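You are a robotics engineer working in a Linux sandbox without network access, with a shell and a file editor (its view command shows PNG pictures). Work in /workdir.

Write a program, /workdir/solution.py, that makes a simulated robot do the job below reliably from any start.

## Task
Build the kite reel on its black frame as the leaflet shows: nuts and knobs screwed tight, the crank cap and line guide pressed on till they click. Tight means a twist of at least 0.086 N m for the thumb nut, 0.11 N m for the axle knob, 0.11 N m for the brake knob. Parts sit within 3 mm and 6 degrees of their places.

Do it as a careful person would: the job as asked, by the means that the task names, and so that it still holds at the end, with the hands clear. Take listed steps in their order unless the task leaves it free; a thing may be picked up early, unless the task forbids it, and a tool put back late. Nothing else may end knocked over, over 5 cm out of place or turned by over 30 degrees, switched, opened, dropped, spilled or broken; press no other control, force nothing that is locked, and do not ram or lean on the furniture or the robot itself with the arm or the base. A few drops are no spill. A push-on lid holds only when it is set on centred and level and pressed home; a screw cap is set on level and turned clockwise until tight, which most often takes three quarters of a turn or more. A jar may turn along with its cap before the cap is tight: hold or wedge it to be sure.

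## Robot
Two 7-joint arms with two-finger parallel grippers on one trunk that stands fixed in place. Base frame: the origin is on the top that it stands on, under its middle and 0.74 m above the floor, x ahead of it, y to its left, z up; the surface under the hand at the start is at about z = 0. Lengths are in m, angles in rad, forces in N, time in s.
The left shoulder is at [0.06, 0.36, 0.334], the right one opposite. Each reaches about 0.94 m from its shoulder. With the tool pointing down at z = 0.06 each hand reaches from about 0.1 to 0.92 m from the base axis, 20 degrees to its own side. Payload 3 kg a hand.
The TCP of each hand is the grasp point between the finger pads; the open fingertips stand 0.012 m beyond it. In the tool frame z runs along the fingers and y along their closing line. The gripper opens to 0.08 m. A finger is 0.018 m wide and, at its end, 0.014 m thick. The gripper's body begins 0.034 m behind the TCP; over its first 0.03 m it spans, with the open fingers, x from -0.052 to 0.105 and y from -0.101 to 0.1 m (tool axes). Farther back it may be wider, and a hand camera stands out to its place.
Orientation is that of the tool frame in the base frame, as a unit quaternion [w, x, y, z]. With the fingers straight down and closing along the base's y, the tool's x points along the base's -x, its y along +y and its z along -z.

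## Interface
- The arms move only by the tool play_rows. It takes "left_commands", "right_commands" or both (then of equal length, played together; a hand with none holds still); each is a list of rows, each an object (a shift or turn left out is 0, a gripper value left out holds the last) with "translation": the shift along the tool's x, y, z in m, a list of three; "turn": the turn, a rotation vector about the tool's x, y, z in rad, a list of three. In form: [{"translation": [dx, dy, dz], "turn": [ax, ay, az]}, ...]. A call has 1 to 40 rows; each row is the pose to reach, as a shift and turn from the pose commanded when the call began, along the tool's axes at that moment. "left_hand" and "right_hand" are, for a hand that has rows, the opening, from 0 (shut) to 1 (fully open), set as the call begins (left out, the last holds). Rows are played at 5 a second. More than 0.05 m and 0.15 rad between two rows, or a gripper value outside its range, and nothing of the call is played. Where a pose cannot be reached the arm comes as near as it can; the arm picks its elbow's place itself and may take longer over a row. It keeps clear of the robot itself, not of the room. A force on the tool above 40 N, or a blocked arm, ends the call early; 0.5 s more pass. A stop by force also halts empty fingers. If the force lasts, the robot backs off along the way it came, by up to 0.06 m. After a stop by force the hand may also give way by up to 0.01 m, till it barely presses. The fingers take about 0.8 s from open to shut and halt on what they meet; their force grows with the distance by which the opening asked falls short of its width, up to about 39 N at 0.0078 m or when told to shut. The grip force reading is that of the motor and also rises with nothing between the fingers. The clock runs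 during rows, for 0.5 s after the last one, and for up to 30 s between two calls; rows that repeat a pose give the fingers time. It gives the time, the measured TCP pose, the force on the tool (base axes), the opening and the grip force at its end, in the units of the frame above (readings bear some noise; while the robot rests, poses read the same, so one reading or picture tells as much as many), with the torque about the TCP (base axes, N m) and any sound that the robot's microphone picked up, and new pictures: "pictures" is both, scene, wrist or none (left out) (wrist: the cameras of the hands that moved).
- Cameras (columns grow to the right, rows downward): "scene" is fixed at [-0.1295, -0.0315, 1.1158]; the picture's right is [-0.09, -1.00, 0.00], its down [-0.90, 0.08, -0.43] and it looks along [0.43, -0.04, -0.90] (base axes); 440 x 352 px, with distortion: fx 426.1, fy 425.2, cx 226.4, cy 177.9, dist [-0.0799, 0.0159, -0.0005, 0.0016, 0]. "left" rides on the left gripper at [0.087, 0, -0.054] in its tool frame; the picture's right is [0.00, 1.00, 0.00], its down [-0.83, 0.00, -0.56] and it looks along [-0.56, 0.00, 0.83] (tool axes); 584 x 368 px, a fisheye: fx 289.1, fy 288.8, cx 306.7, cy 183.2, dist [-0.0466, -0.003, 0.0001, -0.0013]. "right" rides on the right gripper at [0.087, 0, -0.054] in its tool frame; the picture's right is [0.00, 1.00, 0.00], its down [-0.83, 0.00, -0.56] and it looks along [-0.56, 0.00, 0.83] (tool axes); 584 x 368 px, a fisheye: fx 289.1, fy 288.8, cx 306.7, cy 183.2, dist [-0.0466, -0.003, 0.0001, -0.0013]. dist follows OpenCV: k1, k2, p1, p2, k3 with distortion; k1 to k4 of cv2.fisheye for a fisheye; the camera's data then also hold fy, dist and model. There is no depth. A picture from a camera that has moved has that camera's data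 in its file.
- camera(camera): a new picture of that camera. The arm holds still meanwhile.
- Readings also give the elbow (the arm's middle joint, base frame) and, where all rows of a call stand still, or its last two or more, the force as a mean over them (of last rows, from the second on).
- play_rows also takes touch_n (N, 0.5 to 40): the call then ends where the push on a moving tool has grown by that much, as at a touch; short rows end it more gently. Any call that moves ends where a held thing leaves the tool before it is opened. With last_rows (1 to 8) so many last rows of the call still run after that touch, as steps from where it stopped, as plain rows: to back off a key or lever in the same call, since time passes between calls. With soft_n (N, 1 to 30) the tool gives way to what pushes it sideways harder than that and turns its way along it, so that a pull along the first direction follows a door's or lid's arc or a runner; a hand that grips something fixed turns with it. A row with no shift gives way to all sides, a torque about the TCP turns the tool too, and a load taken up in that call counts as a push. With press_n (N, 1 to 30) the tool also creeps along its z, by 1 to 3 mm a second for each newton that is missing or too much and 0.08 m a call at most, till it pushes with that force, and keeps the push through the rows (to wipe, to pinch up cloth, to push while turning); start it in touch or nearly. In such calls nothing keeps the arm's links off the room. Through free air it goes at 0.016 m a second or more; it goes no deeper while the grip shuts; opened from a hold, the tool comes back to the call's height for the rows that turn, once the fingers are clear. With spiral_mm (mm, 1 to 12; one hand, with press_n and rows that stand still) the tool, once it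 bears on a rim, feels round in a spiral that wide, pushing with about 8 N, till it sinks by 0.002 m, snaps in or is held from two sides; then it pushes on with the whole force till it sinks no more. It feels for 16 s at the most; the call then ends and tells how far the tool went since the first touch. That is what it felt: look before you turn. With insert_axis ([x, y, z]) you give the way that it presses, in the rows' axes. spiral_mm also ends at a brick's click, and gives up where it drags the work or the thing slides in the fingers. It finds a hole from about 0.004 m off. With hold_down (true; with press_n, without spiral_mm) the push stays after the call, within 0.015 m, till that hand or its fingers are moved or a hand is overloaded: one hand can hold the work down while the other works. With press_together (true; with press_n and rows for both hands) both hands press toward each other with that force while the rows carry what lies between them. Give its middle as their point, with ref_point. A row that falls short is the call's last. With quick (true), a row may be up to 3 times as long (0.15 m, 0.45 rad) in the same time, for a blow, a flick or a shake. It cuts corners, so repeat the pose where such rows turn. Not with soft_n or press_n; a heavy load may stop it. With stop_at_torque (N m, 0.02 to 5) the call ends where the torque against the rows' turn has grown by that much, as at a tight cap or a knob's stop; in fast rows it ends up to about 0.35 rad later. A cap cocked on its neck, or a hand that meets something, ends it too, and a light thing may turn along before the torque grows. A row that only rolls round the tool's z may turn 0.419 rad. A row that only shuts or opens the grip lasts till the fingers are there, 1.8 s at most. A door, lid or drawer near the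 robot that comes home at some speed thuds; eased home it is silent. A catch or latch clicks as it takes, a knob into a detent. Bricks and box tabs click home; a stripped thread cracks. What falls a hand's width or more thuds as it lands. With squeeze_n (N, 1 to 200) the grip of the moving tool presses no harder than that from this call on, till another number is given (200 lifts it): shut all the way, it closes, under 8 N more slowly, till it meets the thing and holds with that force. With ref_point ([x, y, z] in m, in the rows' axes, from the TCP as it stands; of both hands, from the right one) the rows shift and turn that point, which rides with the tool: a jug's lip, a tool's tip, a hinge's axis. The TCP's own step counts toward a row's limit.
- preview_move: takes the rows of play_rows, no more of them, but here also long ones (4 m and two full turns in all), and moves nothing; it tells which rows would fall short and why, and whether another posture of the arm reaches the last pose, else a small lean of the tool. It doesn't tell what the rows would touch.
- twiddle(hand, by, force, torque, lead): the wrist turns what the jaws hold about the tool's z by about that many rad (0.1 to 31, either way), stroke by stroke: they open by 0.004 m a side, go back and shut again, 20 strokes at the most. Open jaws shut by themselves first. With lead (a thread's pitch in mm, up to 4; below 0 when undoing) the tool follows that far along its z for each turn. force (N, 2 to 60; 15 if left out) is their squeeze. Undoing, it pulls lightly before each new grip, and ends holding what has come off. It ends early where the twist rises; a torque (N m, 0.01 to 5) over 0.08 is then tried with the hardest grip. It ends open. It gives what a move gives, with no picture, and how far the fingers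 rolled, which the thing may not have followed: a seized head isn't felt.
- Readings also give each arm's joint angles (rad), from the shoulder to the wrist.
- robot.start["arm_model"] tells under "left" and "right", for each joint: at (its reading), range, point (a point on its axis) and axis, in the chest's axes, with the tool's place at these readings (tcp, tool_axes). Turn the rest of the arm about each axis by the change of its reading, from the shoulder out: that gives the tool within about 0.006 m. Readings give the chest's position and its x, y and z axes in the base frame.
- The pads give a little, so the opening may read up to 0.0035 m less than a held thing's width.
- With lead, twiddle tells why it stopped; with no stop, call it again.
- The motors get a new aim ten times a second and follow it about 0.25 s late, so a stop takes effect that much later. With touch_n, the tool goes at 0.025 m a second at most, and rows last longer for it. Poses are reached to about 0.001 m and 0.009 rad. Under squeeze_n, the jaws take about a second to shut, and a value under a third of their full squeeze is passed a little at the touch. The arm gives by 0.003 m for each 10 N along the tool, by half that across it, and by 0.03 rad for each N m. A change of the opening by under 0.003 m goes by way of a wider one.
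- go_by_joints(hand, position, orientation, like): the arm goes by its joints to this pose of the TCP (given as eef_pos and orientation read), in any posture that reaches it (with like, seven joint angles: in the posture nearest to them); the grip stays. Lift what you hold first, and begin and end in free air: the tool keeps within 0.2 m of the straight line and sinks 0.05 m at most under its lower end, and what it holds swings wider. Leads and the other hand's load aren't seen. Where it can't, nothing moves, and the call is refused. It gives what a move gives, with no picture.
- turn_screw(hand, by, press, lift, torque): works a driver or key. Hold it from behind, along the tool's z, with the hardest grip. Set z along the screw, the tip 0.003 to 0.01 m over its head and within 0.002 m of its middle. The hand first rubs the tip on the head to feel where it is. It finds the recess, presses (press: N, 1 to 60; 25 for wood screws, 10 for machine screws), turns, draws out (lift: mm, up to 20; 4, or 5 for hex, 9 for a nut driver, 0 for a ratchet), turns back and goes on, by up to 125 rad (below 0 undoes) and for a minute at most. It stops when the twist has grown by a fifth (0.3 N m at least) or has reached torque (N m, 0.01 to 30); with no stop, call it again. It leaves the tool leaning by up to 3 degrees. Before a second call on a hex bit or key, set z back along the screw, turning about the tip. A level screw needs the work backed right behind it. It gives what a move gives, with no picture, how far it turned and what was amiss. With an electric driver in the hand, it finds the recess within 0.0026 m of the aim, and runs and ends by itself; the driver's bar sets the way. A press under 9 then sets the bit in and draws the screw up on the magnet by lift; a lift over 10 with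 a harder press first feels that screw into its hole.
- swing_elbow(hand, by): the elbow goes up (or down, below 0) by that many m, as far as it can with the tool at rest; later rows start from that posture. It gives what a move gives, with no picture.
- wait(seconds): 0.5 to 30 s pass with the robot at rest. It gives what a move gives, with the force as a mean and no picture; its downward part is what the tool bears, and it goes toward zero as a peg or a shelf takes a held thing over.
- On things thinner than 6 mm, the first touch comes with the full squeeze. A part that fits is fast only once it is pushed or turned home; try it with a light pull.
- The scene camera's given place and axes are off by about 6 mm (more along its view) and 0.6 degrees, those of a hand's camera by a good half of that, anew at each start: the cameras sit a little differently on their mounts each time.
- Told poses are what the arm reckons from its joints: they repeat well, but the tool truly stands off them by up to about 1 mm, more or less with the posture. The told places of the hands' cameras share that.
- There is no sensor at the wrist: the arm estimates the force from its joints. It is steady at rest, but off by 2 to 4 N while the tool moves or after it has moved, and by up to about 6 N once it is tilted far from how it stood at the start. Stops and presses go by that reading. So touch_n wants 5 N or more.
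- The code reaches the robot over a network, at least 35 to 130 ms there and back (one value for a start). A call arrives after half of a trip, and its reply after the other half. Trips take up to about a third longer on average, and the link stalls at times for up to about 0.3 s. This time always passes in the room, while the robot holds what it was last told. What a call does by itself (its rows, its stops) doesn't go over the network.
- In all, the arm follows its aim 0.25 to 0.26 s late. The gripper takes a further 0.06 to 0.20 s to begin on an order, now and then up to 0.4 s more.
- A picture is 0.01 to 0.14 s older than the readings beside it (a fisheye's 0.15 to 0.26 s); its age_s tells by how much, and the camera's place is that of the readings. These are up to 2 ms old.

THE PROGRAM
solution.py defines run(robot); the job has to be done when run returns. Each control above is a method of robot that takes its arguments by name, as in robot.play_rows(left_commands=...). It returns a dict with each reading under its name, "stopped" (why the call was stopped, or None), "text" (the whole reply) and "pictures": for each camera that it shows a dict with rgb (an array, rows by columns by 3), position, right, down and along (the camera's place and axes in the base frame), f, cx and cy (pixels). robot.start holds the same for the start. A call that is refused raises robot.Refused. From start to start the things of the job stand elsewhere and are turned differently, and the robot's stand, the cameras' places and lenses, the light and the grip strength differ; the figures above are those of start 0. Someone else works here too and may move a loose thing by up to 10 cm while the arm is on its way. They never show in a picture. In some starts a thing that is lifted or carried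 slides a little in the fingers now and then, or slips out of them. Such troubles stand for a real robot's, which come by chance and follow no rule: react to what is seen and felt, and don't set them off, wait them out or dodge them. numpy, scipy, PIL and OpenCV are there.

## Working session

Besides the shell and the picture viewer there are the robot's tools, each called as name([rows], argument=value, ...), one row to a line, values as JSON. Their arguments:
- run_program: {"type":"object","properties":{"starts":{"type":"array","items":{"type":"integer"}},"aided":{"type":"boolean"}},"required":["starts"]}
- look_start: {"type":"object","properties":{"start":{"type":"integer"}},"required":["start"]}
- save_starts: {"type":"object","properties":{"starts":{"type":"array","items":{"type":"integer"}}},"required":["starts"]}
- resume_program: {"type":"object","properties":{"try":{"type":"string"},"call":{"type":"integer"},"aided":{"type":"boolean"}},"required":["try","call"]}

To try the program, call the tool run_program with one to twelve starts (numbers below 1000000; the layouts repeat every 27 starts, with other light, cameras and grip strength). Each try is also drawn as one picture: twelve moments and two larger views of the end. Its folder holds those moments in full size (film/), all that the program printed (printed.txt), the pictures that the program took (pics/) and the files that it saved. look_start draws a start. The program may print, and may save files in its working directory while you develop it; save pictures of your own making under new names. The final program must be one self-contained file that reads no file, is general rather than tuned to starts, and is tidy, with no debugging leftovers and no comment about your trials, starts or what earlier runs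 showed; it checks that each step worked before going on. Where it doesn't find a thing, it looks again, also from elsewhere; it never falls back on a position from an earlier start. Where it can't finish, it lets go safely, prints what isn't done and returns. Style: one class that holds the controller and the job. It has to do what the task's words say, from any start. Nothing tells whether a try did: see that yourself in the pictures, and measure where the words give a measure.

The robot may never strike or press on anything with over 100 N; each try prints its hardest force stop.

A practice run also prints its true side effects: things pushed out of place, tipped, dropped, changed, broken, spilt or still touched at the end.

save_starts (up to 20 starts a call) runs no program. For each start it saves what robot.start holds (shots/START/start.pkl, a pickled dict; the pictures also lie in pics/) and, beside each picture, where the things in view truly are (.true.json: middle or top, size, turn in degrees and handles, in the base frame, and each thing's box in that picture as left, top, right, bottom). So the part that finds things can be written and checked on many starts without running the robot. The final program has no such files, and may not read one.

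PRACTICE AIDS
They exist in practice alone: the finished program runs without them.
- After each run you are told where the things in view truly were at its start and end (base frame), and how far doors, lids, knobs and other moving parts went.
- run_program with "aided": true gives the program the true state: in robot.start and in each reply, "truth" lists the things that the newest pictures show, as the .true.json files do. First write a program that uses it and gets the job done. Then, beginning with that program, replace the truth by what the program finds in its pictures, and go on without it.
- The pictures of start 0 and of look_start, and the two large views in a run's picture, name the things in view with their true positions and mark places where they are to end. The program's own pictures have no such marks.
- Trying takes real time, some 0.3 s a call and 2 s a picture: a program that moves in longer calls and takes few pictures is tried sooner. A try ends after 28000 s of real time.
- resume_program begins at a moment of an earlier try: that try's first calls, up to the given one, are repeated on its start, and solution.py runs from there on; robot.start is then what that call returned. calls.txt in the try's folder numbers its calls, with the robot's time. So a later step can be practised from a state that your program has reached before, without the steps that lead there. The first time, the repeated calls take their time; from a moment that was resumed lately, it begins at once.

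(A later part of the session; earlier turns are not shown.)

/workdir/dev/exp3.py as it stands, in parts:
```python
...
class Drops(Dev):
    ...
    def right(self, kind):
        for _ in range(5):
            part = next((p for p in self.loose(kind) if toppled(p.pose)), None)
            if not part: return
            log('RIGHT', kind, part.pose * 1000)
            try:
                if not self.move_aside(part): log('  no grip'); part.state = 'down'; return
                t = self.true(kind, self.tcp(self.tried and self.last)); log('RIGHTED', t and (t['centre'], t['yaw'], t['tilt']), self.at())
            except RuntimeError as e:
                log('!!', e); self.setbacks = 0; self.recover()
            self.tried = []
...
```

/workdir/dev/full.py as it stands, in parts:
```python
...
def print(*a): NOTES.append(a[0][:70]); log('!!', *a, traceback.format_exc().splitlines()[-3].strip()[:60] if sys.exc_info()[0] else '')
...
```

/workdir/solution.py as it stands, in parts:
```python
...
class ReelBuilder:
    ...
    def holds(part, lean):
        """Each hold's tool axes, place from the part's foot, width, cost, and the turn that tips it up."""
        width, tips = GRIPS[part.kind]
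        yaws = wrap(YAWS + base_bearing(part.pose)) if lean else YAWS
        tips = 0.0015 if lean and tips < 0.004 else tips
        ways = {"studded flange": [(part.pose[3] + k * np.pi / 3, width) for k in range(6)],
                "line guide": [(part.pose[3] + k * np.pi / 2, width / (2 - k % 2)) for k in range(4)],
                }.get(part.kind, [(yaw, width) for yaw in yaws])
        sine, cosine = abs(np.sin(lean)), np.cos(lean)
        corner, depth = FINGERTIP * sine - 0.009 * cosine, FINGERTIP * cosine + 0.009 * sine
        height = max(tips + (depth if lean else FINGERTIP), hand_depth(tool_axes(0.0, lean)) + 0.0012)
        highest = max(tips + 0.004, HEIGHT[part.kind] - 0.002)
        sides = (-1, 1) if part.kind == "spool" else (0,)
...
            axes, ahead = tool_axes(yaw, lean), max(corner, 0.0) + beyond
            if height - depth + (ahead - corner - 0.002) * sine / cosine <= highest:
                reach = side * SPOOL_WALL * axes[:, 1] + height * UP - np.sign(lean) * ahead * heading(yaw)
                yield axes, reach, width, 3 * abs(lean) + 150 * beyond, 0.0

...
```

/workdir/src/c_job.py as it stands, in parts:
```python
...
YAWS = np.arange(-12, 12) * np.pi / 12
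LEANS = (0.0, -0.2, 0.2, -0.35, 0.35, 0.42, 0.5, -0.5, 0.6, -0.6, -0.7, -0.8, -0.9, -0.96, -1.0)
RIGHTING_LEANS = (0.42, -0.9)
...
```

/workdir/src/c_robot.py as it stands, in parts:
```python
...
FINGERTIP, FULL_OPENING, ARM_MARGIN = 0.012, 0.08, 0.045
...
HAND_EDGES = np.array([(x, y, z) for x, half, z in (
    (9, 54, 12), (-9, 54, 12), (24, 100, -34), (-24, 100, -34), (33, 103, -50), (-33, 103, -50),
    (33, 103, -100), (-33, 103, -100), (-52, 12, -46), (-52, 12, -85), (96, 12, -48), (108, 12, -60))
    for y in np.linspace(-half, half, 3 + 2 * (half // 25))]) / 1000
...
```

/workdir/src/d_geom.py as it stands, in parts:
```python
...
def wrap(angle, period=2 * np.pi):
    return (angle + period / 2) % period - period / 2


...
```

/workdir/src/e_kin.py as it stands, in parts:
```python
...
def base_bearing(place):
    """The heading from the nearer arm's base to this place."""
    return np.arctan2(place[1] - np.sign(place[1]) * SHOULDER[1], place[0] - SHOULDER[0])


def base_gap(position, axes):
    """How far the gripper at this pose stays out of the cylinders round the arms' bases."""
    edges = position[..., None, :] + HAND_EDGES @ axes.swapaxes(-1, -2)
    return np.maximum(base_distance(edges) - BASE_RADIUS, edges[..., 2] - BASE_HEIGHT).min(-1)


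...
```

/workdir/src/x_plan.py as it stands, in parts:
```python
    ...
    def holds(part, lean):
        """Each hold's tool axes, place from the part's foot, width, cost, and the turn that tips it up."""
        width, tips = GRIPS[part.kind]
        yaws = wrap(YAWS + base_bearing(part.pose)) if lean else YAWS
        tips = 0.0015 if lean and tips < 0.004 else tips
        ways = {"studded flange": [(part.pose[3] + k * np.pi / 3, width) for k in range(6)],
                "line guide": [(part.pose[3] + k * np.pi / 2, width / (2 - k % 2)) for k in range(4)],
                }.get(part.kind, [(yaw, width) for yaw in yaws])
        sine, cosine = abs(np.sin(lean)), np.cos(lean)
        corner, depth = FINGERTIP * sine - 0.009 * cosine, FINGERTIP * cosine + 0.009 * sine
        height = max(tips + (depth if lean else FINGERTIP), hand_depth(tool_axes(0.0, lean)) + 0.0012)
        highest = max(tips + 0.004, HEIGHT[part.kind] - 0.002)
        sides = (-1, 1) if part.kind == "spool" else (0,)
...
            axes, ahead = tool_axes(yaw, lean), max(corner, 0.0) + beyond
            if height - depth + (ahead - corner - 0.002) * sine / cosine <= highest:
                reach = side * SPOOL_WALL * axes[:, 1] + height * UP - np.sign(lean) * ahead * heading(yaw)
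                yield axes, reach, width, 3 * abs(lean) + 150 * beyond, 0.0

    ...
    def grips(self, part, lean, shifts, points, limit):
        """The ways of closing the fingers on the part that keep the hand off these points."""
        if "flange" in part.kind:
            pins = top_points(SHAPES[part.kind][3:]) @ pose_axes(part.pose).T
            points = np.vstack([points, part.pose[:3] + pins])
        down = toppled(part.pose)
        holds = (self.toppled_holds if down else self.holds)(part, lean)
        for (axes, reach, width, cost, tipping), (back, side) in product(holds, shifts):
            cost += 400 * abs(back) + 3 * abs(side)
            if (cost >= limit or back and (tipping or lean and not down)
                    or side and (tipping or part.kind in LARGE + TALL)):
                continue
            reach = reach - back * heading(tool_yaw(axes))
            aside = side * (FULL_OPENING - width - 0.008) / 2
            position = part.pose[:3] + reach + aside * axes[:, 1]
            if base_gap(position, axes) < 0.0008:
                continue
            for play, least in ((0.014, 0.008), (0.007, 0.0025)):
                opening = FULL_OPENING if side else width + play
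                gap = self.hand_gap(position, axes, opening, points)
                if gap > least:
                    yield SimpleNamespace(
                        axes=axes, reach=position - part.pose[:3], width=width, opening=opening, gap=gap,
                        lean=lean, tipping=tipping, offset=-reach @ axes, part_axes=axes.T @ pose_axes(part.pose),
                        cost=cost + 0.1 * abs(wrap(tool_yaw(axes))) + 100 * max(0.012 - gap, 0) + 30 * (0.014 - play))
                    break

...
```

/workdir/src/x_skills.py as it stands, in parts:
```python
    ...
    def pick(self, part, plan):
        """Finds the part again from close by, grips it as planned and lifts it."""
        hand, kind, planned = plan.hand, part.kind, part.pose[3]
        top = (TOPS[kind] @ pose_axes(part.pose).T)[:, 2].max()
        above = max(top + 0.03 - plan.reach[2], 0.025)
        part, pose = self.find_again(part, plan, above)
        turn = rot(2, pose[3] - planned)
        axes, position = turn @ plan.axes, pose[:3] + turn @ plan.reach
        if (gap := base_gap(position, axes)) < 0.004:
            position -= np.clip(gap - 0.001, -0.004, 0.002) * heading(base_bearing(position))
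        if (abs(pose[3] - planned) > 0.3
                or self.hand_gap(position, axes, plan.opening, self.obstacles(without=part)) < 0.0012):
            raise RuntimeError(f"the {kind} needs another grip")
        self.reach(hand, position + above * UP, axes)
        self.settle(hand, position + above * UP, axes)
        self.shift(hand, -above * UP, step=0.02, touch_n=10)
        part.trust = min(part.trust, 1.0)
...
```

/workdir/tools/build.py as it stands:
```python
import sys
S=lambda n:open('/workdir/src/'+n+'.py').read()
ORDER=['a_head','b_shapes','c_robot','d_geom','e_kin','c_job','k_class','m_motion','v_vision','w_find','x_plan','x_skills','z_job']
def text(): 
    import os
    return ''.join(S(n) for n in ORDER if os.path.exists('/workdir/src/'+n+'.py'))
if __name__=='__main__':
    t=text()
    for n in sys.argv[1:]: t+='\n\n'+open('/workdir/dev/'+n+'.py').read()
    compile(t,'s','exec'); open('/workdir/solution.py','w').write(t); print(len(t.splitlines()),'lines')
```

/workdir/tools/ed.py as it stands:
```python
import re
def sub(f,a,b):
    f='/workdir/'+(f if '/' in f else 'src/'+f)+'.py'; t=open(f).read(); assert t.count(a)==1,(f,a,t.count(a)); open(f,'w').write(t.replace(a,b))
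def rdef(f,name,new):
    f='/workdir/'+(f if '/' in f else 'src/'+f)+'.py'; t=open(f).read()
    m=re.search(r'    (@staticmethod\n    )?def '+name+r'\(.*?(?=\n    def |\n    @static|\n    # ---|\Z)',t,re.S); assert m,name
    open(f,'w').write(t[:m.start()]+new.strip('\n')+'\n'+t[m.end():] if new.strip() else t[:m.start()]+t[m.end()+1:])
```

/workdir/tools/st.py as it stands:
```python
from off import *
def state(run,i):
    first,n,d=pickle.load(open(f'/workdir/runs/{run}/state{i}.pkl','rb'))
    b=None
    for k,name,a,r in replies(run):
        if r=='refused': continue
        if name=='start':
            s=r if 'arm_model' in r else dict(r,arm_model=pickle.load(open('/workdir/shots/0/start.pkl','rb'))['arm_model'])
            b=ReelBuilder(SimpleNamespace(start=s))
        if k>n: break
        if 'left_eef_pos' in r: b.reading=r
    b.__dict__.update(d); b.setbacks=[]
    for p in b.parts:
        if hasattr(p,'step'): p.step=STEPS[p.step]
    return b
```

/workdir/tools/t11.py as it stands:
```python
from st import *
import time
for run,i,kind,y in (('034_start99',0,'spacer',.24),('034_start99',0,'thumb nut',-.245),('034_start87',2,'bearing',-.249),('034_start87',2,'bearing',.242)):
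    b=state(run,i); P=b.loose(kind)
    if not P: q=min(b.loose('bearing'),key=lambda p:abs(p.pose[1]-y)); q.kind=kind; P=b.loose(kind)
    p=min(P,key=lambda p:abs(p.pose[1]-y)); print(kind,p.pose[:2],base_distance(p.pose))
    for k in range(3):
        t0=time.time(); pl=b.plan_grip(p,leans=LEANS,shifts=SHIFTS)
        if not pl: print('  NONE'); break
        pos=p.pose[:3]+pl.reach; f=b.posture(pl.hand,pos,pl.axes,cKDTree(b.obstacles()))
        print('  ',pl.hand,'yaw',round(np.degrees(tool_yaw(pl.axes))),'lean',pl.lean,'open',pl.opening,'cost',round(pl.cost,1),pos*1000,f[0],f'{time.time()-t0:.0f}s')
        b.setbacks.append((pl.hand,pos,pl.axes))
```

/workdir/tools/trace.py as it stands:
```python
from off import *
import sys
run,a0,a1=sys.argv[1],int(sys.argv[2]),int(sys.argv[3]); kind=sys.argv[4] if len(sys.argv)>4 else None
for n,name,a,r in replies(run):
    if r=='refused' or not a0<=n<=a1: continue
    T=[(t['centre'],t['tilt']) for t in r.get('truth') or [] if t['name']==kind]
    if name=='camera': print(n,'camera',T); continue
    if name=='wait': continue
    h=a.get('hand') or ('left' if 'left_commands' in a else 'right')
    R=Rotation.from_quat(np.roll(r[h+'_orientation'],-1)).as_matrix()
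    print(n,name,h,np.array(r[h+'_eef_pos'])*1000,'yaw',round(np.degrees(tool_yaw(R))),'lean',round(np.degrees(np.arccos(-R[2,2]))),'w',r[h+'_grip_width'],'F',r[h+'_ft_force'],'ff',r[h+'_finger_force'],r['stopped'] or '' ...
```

```bash
cd /workdir/tools; export OMP_NUM_THREADS=1; cat > _a.py <<'EOF'
from ed import *
sub('e_kin','''def base_gap(position, axes):
    """How far the gripper at this pose stays out of the cylinders round the arms' bases."""
    edges = position[..., None, :] + HAND_EDGES @ axes.swapaxes(-1, -2)
''','''def base_gap(position, axes, opening=0.03):
    """How far the gripper at this pose stays out of the cylinders round the arms' bases."""
    spread = np.outer(np.sign(HAND_EDGES[:, 1]) * (HAND_EDGES[:, 2] > 0), [0, opening / 2, 0])
    edges = position[..., None, :] + (HAND_EDGES + spread) @ axes.swapaxes(-1, -2)
''')
sub('c_robot','(9, 54, 12), (-9, 54, 12)','(9, 14, 12), (-9, 14, 12)')
sub('x_plan','''            if base_gap(position, axes) < 0.0008:
                continue
            for play, least in ((0.014, 0.008), (0.007, 0.0025)):
                opening = FULL_OPENING if side else width + play
''','''            for play, least in ((0.014, 0.008), (0.007, 0.0025)):
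                opening = FULL_OPENING if side else width + play
                if base_gap(position, axes, opening) < 0.0008:
                    continue
''')
sub('x_skills','(gap := base_gap(position, axes))','(gap := base_gap(position, axes, plan.opening))')
sub('x_plan','wrap(YAWS + base_bearing(part.pose))','wrap(LEANING_YAWS + base_bearing(part.pose))')
sub('c_job','LEANS = (0.0','LEANING_YAWS = np.r_[YAWS, np.array([-1, 1, 23, 25]) * np.pi / 24]\nLEANS = (0.0')
sub('tools/t11','range(3)','range(5)')
EOF
python3 _a.py; python3 build.py; python3 t11.py
```

```text
1971 lines
spacer [0.06 0.24] 0.12039784259474925
   right yaw 92 lean 0.6 open 0.036 cost 5.5 [ 64.45 234.68  16.49] [ 1.8   0.43 -0.46  2.07 -1.83 -0.29  1.75] 1s
   right yaw 100 lean 0.6 open 0.036 cost 8.6 [ 64.77 236.72  16.49] [ 1.62  0.44 -0.3   2.03 -1.89 -0.34  1.65] 1s
   right yaw 85 lean 0.6 open 0.028999999999999998 cost 13.0 [ 63.8  234.7   16.49] [ 0.55  0.52  0.92  2.21 -1.69  0.3   1.4 ] 1s
   right yaw 92 lean 0.6 open 0.036 cost 17.5 [ 64.45 234.68  16.49] [ 1.8   0.43 -0.46  2.07 -1.83 -0.29  1.75] 1s
   right yaw 100 lean 0.6 open 0.036 cost 20.6 [ 64.77 236.72  16.49] [ 1.62  0.44 -0.3   2.03 -1.89 -0.34  1.65] 1s
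thumb nut [ 0.05 -0.25] 0.11512465269423865
   left yaw -87 lean 0.6 open 0.033 cost 6.5 [  53.48 -238.05   20.99] [ 0.51  0.58  0.99  2.21 -1.71  0.33  1.35] 1s
   right yaw 78 lean -0.96 open 0.033 cost 6.8 [  55.85 -235.58   20.25] [ 0.54 -0.52  1.06  2.92  0.39  1.55 -0.3 ] 2s
   left yaw -94 lean 0.6 open 0.08 cost 11.9 [  27.82 -238.     20.99] [ 0.64  0.53  0.86  2.2  -1.65  0.2   1.25] 3s
   right yaw 78 lean -0.96 open 0.033 cost 12.8 [  55.85 -235.58   20.25] [ 0.54 -0.52  1.06  2.92  0.39  1.55 -0.3 ] 3s
   left yaw -79 lean 0.6 open 0.08 cost 13.1 [  78.62 -233.3    20.99] [ 0.43  0.59  1.05  2.23 -1.73  0.42  1.45] 3s
bearing [ 0.03 -0.25] 0.1152341597402106
   left yaw -75 lean 0.6 open 0.036 cost 6.9 [  29.08 -241.74   16.49] [ 0.36  0.92  1.32  2.22 -1.86  0.84  1.5 ] 1s
   left yaw -83 lean 0.6 open 0.08 cost 12.3 [   5.42 -246.67   16.49] [ 0.49  0.74  1.16  2.19 -1.77  0.6   1.45] 1s
   left yaw -68 lean 0.6 open 0.08 cost 15.5 [  51.36 -232.6    16.49] [ 0.41  0.7   1.21  2.24 -1.75  0.71  1.65] 1s
   left yaw -75 lean 0.6 open 0.036 cost 18.9 [  29.08 -241.74   16.49] [ 0.36  0.92  1.32  2.22 -1.86  0.84  1.5 ] 1s
   left yaw -83 lean 0.6 open 0.08 cost 24.3 [   5.42 -246.67   16.49] [ 0.49  0.74  1.16  2.19 -1.77  0.6   1.45] 1s
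bearing [0.13 0.24] 0.13774384867971695
   right yaw 91 lean 0.42 open 0.036 cost 2.3 [131.2  241.07  16.13] [ 1.24  0.31  0.2   2.3   0.04  0.12 -0.2 ] 1s
   left yaw -51 lean -1.0 open 0.036 cost 4.3 [135.07 237.2   20.1 ] [ 1.11 -0.19 -0.17  2.86  0.03  1.47  0.05] 3s
   right yaw 121 lean 0.42 open 0.036 cost 4.5 [131.69 241.21  16.13] [ 1.45  0.31  0.01  2.19  0.72  0.39 -1.3 ] 2s
   left yaw -74 lean -0.9 open 0.028999999999999998 cost 6.9 [132.51 237.45  16.01] [ 1.41 -0.31 -0.27  2.92 -0.16  1.42  0.  ] 3s
   right yaw 151 lean 0.42 open 0.028999999999999998 cost 7.5 [132.05 241.59  16.13] [ 1.35  0.35  0.04  2.08  0.64  0.68 -1.75] 3s
```

```bash
cd /workdir/tools; python3 - <<'EOF'
from ed import *
sub('x_plan','(ahead - corner - 0.002) * sine','max(ahead - corner - 0.002, 0.0) * sine')
EOF
cd ..; cat src/w_find.py; python3 tools/build.py; awk 'length>110' solution.py | wc -l; awk 'length>100' solution.py | wc -l; awk 'length>120' solution.py | wc -l
```

```text
    # ---------------------------------------------------------------- finding things

    def map_table(self, views):
        """Finds the table's top and the fixtures on it from the colours seen at each spot."""
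        votes = np.full(TABLE_GRID.shape[:2] + (4,), 1e-9)
        for view in views:
            seen = self.in_sight(view, TABLE_GRID)
            at = self.pixels_at(view, TABLE_GRID[seen])
            colours, dark = view.colours[at], view.lightness[at] < -0.4
            votes[seen] += (np.c_[(colours == WOOD) & ~dark, colours == BROWN,
                                  dark & np.isin(colours, (GREY, BROWN)), np.ones(len(dark))]
                            / np.linalg.norm(TABLE_GRID[seen] - view.place, axis=1)[:, None] ** 4)
        wood, brown, dark = np.moveaxis(votes[..., :3] / votes[..., 3:], -1, 0)
        patches = ndimage.label(ndimage.binary_opening(wood > 0.75, np.ones((5, 5))))[0]
        ours = patches == np.bincount(patches[patches > 0]).argmax()
        top = np.zeros(ours.shape, np.uint8)
        cv2.fillConvexPoly(top, cv2.convexHull(np.argwhere(ours)[:, ::-1].astype(np.int32)), 1)
        self.edge_distance = ndimage.distance_transform_edt(np.pad(top, 1))[1:-1, 1:-1] * CELL
        self.wall = TABLE_GRID[top > 0][:, 0].max() + 0.01
        half_turn = np.radians(np.arange(-90, 90, 1.5))
        jig, worth = self.locate(dark * top, 0.0317, 0.1718, half_turn)
        if worth < 0.4:
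            raise RuntimeError("the frame is not in sight")
        ends = [make_pose(jig[:3] + 0.0472 * heading(yaw + np.pi / 2), yaw)
                for yaw in (jig[3], wrap(jig[3] + np.pi))]
        near = sorted(views, key=lambda view: np.linalg.norm(view.place - jig[:3]))[:3]
        upper = np.vstack([SHAPES[kind] for kind in FRAME_KINDS[1:]])
        frame = max(ends, key=lambda pose: sum(
            self.best_pose(view, upper, pose_grid(pose, 0.01, 0.001))[1] for view in near))
        self.fixtures = [thing(kind, frame, "fixed") for kind in FRAME_KINDS]
        brown[np.abs((TABLE_GRID - jig[:3]) @ heading(jig[3])) < 0.045] = 0
        stand, worth = self.locate(brown * top, 0.019, 0.019, half_turn[30:90:5])
        if worth > 0.15:
            self.fixtures.append(thing("stand", stand, "fixed"))
        foot, worth = self.locate((1 - wood) * (self.edge_distance > 0.04), 0.02, 0.212,
                                  half_turn[40:80], open_back=True)
        if worth > 0.5:
            foot[:3] -= 0.02 * heading(foot[3])
            self.fixtures.append(thing("leaflet", foot, "fixed"))

    @staticmethod
    def locate(shares, a, b, yaws, open_back=False):
        """The pose of a rectangle with half sides a and b that is fullest, with least round it."""
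        span = np.arange(-int((b + 0.03) / CELL), int((b + 0.03) / CELL) + 1) * CELL
        spots = np.stack(np.meshgrid(span, span, 0.0, indexing="ij"), -1)[:, :, 0]
        best = None, -1.0
        for yaw in yaws:
            x, y, _ = np.moveaxis(spots @ rot(2, yaw), -1, 0)
            outside = np.maximum(np.abs(x) - a, np.abs(y) - b)
            inner = np.clip(0.5 - outside / CELL, 0, 1)
            ring = (1 - inner) * (outside < 0.016) * ((x < a) | (not open_back))
            scores = cv2.filter2D(shares, -1, inner / inner.sum() - ring / ring.sum(),
                                  borderType=cv2.BORDER_CONSTANT)
            if scores.max() > best[1]:
                best = make_pose(TABLE_GRID.reshape(-1, 3)[scores.argmax()], yaw), scores.max()
        return best

    def table_margin(self, position):
        """How far inside the table's edge this spot lies."""
        cell = ((position[..., :2] - TABLE_GRID[0, 0, :2]) / CELL).round().astype(int)
        cell = np.clip(cell, 0, np.array(TABLE_GRID.shape[:2]) - 1)
        return self.edge_distance[cell[..., 0], cell[..., 1]]

    def covers(self, view, points, item, margin=0.0):
        """Which points this thing hides from the camera."""
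        axes = pose_axes(item.pose)
        return hidden((points - item.pose[:3]) @ axes, (self.eye(view)[0] - item.pose[:3]) @ axes,
                      grown(SHAPES[item.kind], margin))

    def open_floor(self, view, height=0.0):
        """Each pixel's spot at this height, and whether the hand and the reel leave it in sight."""
        rows, columns = view.colours.shape
        ground = self.on_plane(view, np.dstack(np.meshgrid(np.arange(columns), np.arange(rows))), height)
        coarse = ground[1::3, 1::3]
        clear = self.in_sight(view, coarse)
        for item in self.fixtures + self.fitted():
            clear[clear] = ~self.covers(view, coarse[clear], item, 0.002)
        return ground, cv2.resize(clear.astype(np.uint8), (columns, rows), None, 0, 0, 0) > 0

    def patches(self, view, clear):
        """The patches of a part's colour that have wood round them, each with its box of pixels."""
        fringe = ndimage.binary_dilation(np.isin(view.colours, (RED, TEAL, BLUE, GREEN)), iterations=3)
        for colour in set(COLOURS.values()):
            mask = (view.colours == colour) & clear
            if colour == GREY:
                mask = (mask | (view.colours == BROWN) & clear) & ~fringe
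            for box, blob in blobs_in(mask, 3):
                ring = ndimage.binary_dilation(blob, iterations=5) & clear[box]
                ring &= ~ndimage.binary_dilation(blob, iterations=2)
                wood = ring & (view.colours[box] == WOOD)
                rim = ndimage.binary_dilation(blob) & ~blob
                if (blob.sum() > 14 and mask[box][blob].mean() > 0.3 and clear[box][rim].mean() > 0.7
                        and wood.sum() > max(0.65 * ring.sum(), 4 * blob.sum() ** 0.5)):
                    lightness = view.lightness[box]
                    yield colour, box, blob, np.median(lightness[blob]) - np.median(lightness[wood])

    def sightings(self, view, ground, clear):
        """The parts that rest on the table, as far as this view tells."""
        fixtures = cKDTree(self.obstacles(self.fixtures)[:, :2])
        for colour, box, blob, lightness in self.patches(view, clear):
            middle = ground[box][blob].mean(0)
            kinds = [kind for kind in self.at_large(COLOURS) if COLOURS[kind] == colour
                     and (colour != GREY or (kind in BLACK_KINDS) == (lightness < -0.53))]
            if not (kinds and self.well_seen(view, middle)):
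                continue
            away = np.linalg.norm(middle - view.place)
            part = max((self.compare(view, kind, ground[box], blob, clear[box]) for kind in kinds),
                       key=lambda guess: guess.worth)
            if part.kind in RINGS and "bearing" in kinds:
                sealed, contrast = self.find_seal(view, make_pose(middle_of(part) * [1, 1, 0]))
                if contrast > 0.1:
                    part.kind, part.pose = "bearing", sealed
                elif "spacer" in kinds and not toppled(part.pose):
                    part.kind = "bearing" if contrast > 0.045 or away > 0.3 and lightness < 0.15 else "spacer"
            if (part.worth > (0.68 if colour == GREY else 0.55) and self.table_margin(part.pose) > 0.01
                    and fixtures.query(part.pose[:2])[0] > RADIUS[part.kind] - 0.008):
                part.trust, part.view = (part.worth - 0.4) / away, view
                yield part

    @staticmethod
    def well_seen(view, spot):
        return np.linalg.norm(spot - view.place) < min(0.62, 2.1 * view.place[2])

    def update_parts(self, view):
        """Brings the list of loose parts up to date: some may be gone, others new or better seen."""
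        ground, clear = self.open_floor(view)
        for part in self.loose():
            points = part.pose[:3] + top_points(SHAPES[part.kind][:1]) @ pose_axes(part.pose).T
            if self.well_seen(view, part.pose[:3]) and self.in_sight(view, points).all():
                at = self.pixels_at(view, points)
                if (clear[at] & (view.colours[at] == WOOD)).mean() > 0.85:
                    self.forget(part)
        for seen in self.sightings(view, ground, clear):
            rivals = [part for part in self.loose()
                      if distance(part.pose, seen.pose) < RADIUS[part.kind] + RADIUS[seen.kind] - 0.004]
            if all(seen.trust > part.trust * (0.3 if distance(part.pose, seen.pose) > 0.008
                                              and view.time > part.view.time + 60 else 0.8)
                   for part in rivals):
                self.find_yaw(view, seen)
                for part in rivals:
                    self.forget(part)
                self.parts.append(seen)

    def find_yaw(self, view, part):
        """Turns a flange or the line guide until its studs, pin or sides lie on the picture's edges."""
        if part.kind in SYMMETRY and not toppled(part.pose):
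            solids = SHAPES[part.kind]
            cut = 3 * (part.kind != "line guide")
            poses = [make_pose(part.pose[:3], yaw) for yaw in np.arange(0, SYMMETRY[part.kind], 0.07)]
            part.pose = max((self.best_pose(view, solids[cut:], pose_grid(pose, 0.001, 0.001, 0.02, 0.02),
                                            [solids[:cut]]) for pose in poses), key=lambda found: found[1])[0]

    def loose(self, kind=None):
        return [part for part in self.parts if part.state == "loose" and kind in (None, part.kind)]

    def fitted(self, kind=None):
        return [part for part in self.parts if part.state == "fitted" and kind in (None, part.kind)]

    def at_large(self, kinds):
        """Those of these kinds of which a part is neither fitted nor held."""
        return [kind for kind in kinds if COUNT[kind] > sum(
            part.kind == kind and part.state != "loose" for part in self.parts)]

    def missing(self, kind):
        return COUNT[kind] > sum(part.kind == kind for part in self.parts)

    def forget(self, part):
        self.parts = [other for other in self.parts if other is not part]

    def find_seal(self, view, pose):
        """The nearby pose at which a bearing's seal would be darkest beside its rings, and by how much."""
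        poses = pose_grid(pose, 0.004, 0.0005)
        circle = np.array([heading(angle) for angle in np.arange(0, 6.28, 0.4)])
        rings = np.array([0.0056, 0.0076, 0.0096])[:, None, None] * circle + 0.007 * UP
        pixels = self.project(view, poses[:, None, :3] + rings.reshape(-1, 3)).astype(np.float32)
        inner, seal, outer = np.split(cv2.remap(view.lightness, pixels, None, cv2.INTER_LINEAR), 3, 1)
        contrasts = np.percentile((inner + outer) / 2 - seal, 35, axis=1)
        return poses[contrasts.argmax()], contrasts.max()

    def attitudes(self, kind):
        """The yaws and tilts at which a part may rest; only a small one that was dropped may topple."""
        angles = [(yaw, 0.0, 0.0) for yaw in np.arange(8 if kind == "line guide" else 1) * np.pi / 8]
        if kind in self.dropped and kind not in LARGE:
            angles += [(yaw, np.pi, 0.0) for yaw, _, _ in angles if kind in (*BLIND_HOLED, "line guide")]
            angles += [(yaw, *tilts) for yaw in YAWS for tilts in LYING.get(kind, [(np.pi / 2, 0.0)])]
        return angles

    def hole_score(self, views, kind, pose):
        """Above 0 where the views show a hole in the part's foot and none in its top, else below."""
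        axes, score = pose_axes(pose), 0.0
        spots = np.array([radius * heading(angle) for radius in (0.001, 0.0055) for angle in YAWS[::3]])
        for view, (height, sense) in product(views, ((0.0, -1), (HEIGHT[kind], 1))):
            points = pose[:3] + (spots + height * UP) @ axes.T
            sight = self.eye(view)[0] - points[0]
            facing = sense * sight @ axes[:, 2] / np.linalg.norm(sight)
            if facing > 0.3 and self.in_sight(view, points).all():
                pixels = self.project(view, points[None]).astype(np.float32)
                hole, face = np.split(cv2.remap(view.lightness, pixels, None, cv2.INTER_LINEAR)[0], 2)
                score -= sense * facing * np.clip(np.median(face) - np.median(hole) - 0.15, -0.15, 0.15)
        return score

    def resting_in(self, views, kinds, spot):
        """The kind and pose of the part that rests near this spot, and how well they fit the views."""
        fits = []
        for kind, angles in ((kind, angles) for kind in kinds for angles in self.attitudes(kind)):
            solids, rest = SHAPES[kind], resting_pose(kind, spot, angles)
            pose = self.best_pose(views[0], solids, pose_grid(rest, 0.005, 0.001))[0]
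            pose = self.fit(views, solids, pose, [0.003, 0.003, 0.001, 0.2, 0, 0])[0]
            score = worth = np.mean([self.fit([view], solids, pose, [0.001, 0.001, 0, 0, 0, 0], reach=2.0)[1]
                                     for view in views])
            if kind in BLIND_HOLED:
                score += 0.6 * self.hole_score(views, kind, pose)
            elif kind == "bearing" and not toppled(pose):
                score += 0.3 * np.sign(max(self.find_seal(view, rest)[1] for view in views) - 0.1)
            fits.append((score, kind, np.r_[pose[:2], rest[2], pose[3:]], worth))
        return max(fits, key=lambda found: found[0])[1:]

    def compare(self, view, kind, ground, blob, clear):
        """Rests a part of this kind where the patch is, and rates how well their outlines agree."""
        thin = (slice(None, None, 1 + len(blob) // 70),) * 2
        ground, blob, clear = ground[thin], blob[thin], clear[thin]
        place, middle = self.eye(view)[0], ground[blob].mean(0)
        best = thing(kind, None, "loose", worth=-1.0)
        for angles in self.attitudes(kind):
            share = SHAPES[kind][0, 5] / 2 / (place[2] - middle[2])
            part = thing(kind, resting_pose(kind, middle + share * (place - middle) * [1, 1, 0], angles), "loose")
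            for step in range(4):
                shape = self.covers(view, ground, part)
                if step < 3 and (shape & clear).any():
                    part.pose[:3] += (1 - share) * (middle - ground[shape & clear].mean(0))
            part.worth = ((shape & blob).sum() / ((shape | blob) & clear).sum()
                          * min(1.0, 1.5 * (shape & clear).sum() / max(1, shape.sum())))
            best = max(best, part, key=lambda guess: guess.worth)
        return best
1971 lines
19
117
0
```

```bash
cd /workdir; awk 'length>110 {print FILENAME": "$0}' src/*.py; python3 - <<'EOF'
import ast,re
t=open('solution.py').read(); tree=ast.parse(t)
names=set()
for n in ast.walk(tree):
    if isinstance(n,ast.FunctionDef): names.add(n.name)
    if isinstance(n,(ast.Import,ast.ImportFrom)): names|={a.asname or a.name for a in n.names}
    if isinstance(n,ast.Name) and isinstance(n.ctx,ast.Store): names.add(n.id)
    if isinstance(n,ast.Attribute) and isinstance(n.ctx,ast.Store): names.add(n.attr)
print([n for n in names if len(re.findall(r'\b'+n+r'\b',t))<2])
for f in ast.walk(tree):
    if isinstance(f,ast.FunctionDef):
        st={n.id for n in ast.walk(f) if isinstance(n,ast.Name) and isinstance(n.ctx,ast.Store)}|{a.arg for a in f.args.args}
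        ld={n.id for n in ast.walk(f) if isinstance(n,ast.Name) and isinstance(n.ctx,ast.Load)}
        if st-ld-{'_'}: print(f.name,st-ld-{'_'})
EOF
sed -n 4,28p runs/034_start99/log.txt | cut -c1-260; cd tools; python3 trace.py 034_start99 243 251 | cut -c1-220
```

```text
src/c_job.py:          "studs": ((0.0, 0.0), True, np.vstack([SHAPES["axle"], moved(SHAPES["studded flange"][3:], z=0.03)])),
src/w_find.py:             part = thing(kind, resting_pose(kind, middle + share * (place - middle) * [1, 1, 0], angles), "loose")
src/x_plan.py:         for (yaw, width), side, beyond in product(ways, sides, (0.001, 0.003, 0.005, 0.007) if lean else (0.0,)):
src/x_plan.py:                 yield axes, waist - axes[:, 2] * max(0.004, (lack + 0.0015) / np.cos(lean)), width, cost, tipping
src/x_plan.py:                         lean=lean, tipping=tipping, offset=-reach @ axes, part_axes=axes.T @ pose_axes(part.pose),
src/x_plan.py:                         cost=cost + 0.1 * abs(wrap(tool_yaw(axes))) + 100 * max(0.012 - gap, 0) + 30 * (0.014 - play))
src/x_plan.py:                 options.append((found[1] + 0.1 * abs(wrap(yaw)) + self.repeats(hand, position, axes) / 3, axes))
src/x_plan.py:         strains = strain(hand, spots) + np.minimum(*(strain(side, spots) + strain(side, post) for side in SIDE))
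src/x_plan.py:         costs = (np.linalg.norm(spots - self.frame[:3], axis=1) + np.linalg.norm(spots - self.tcp(hand), axis=1)
src/x_plan.py:         part, points = thing(kind, pose, "loose"), self.obstacles(self.fixtures + self.parts + self.whole_reel())
src/x_skills.py:             if part.state == "fitted" and part is not without and part.step.post not in ("socket", "brake post"):
src/x_skills.py:         starts = [pose] + [self.best_pose(view, solids, pose_grid(pose, 0.002, 0.0005), cover)[0] for view in views]
src/x_skills.py:                 rows = [{"translation": (sway * heading(angle)).tolist()} for angle in np.arange(24) * np.pi / 4]
src/x_skills.py:         if distance(self.tcp(hand), position) > 0.06 or abs(wrap(tool_yaw(self.tool(hand)) - tool_yaw(axes))) > 0.3:
src/x_skills.py:         poses = [pose_grid(part.pose + self.seat(step, turn) - self.seat(step), 0.003, 0.001) for turn in turns]
src/z_job.py:                                 (0.0, 0.125, -side, 0.0), (0.0, 0.125, side, 0.0), (0.0, 0.15, 2 * side, 0.0)):
src/z_job.py:             if any(self.travel(hand, place, axes, limit=limit) for limit in (2.0, np.inf) for place in places):
src/z_job.py:                 pose, worth = self.fit([view], solids, pose, [0.01, 0.01, 0.004, 0.03, 0.01, 0.01], cover, 4.0)
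src/z_job.py:                      [part for view in views for part in self.perched(view, kind, self.fixtures[0], floor)], 2)
['UPPER_ARM', '__init__']
patches {'self'}
 pick bearing [128.46 -69.79   0.     0.  ] left yaw 120 lean 0.0 open 0.036 #114 t175 r186
    fit find_again [123, 127] [ 0.06 -0.16 -0.45  0.  ] 0.73
   #133 play_rows {'touch_n': 10} [128.6 -68.5  14.6] F [0.3, -0.1, 0.1] T [-0.02, 0.0, 0.07] w 0.0364 
  held [129.4 -69.    0.    0. ] ([0.13, -0.068, 0.004], 62.0) offset [ 0.32  0.   15.15] seen 0.0 w 0.0207 #136 t217 r206
 put aside #136 t217 r206
   #142 play_rows {'touch_n': 6} [360.5 139.2  14.4] F [-0.2, -0.5, -0.9] T [0.04, 0.01, 0.11] w 0.0207 stopped in row 8 (left hand): TOUCH
 pick crank cap [140.07  31.92   0.     0.  ] right yaw -180 lean 0.0 open 0.03 #146 t235 r224
    fit find_again [159, 163] [ 0.04  0.11 -0.31  0.  ] 0.91
   #170 play_rows {'touch_n': 10} [141.2  30.7  14.6] F [-1.1, 0.8, 0.2] T [-0.01, -0.29, 0.0] w 0.0296 
  held [141.12  31.08  -0.     0.  ] ([0.141, 0.032, 0.006], -57.0) offset [-0.08  0.   14.91] seen 0.0 w 0.0146 #173 t274 r242
 put aside #173 t274 r242
   #180 play_rows {'touch_n': 6} [180.3 160.9  14.7] F [-1.7, 0.0, 1.3] T [-0.31, -0.34, -0.14] w 0.0146 stopped in row 8 (right hand): TOUCH
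 pick bearing [173.51 -88.44   0.     0.  ] left yaw -150 lean 0.0 open 0.029 #184 t288 r255
    fit find_again [199, 203] [-0.03 -0.37 -0.92  0.  ] 0.74
   #205 play_rows {'touch_n': 10} [173.8 -88.6  13.8] F [-0.3, -0.6, -0.1] T [0.02, 0.01, -0.02] w 0.0294 
  held [173.61 -88.48   0.     0.  ] ([0.174, -0.088, 0.004], 98.0) offset [-0.02  0.   14.82] seen 0.0 w 0.0202 #208 t326 r274
 put aside #208 t326 r274
   #220 play_rows {'touch_n': 6} [ 320.  -219.7   13.4] F [0.5, 0.2, 0.1] T [0.08, 0.2, 0.13] w 0.0202 stopped in row 8 (left hand): TOUCH
 pick crank grip [176.43 -15.78  -0.     0.  ] left yaw 150 lean 0.0 open 0.034 #224 t354 r301
    fit find_again [232, 236] [ 0.2   0.22 -0.87  0.  ] 0.92
   #238 play_rows {'touch_n': 10} [176.  -15.4  29.2] F [0.2, -0.3, -0.3] T [0.0, 0.05, 0.13] w 0.0343 
  held [175.48 -15.16   0.     0.  ] ([0.176, -0.015, 0.017], 126.0) offset [-0.63  0.   29.96] seen 0.0 w 0.018 #241 t378 r316
 put aside #241 t378 r316
   #247 play_rows {'touch_n': 6} [340.   58.9  28.8] F [0.5, -0.4, -0.5] T [0.0, 0.05, 0.13] w 0.018 stopped in row 8 (left hand): the force on the tool passed its limit at 40 N (the readings are from after the stop); the commanded pose is now the measured one
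saved 0 251
243 play_rows left [339.4  59.7  99.7] yaw 30 lean 0 w 0.018 F [0.0, -0.4, -1.3] ff 45.2  []
245 camera []
246 play_rows left [339.4  59.4  44.9] yaw 30 lean 0 w 0.018 F [-0.2, 0.6, -1.6] ff 44.8  []
247 play_rows left [340.   58.9  28.8] yaw 30 lean 0 w 0.018 F [0.5, -0.4, -0.5] ff 44.3 stopped in row 8 (left hand): the force on the tool passed its limit at 40 N (the readings are from after the stop); the commanded 
248 play_rows left [340.1  58.9  28.8] yaw 30 lean 0 w 0.0281 F [-0.2, -0.1, -1.2] ff 0.0  []
249 play_rows left [340.4  59.3  78.9] yaw 30 lean 0 w 0.0281 F [1.0, -0.6, -1.3] ff 0.1  []
251 camera []
```

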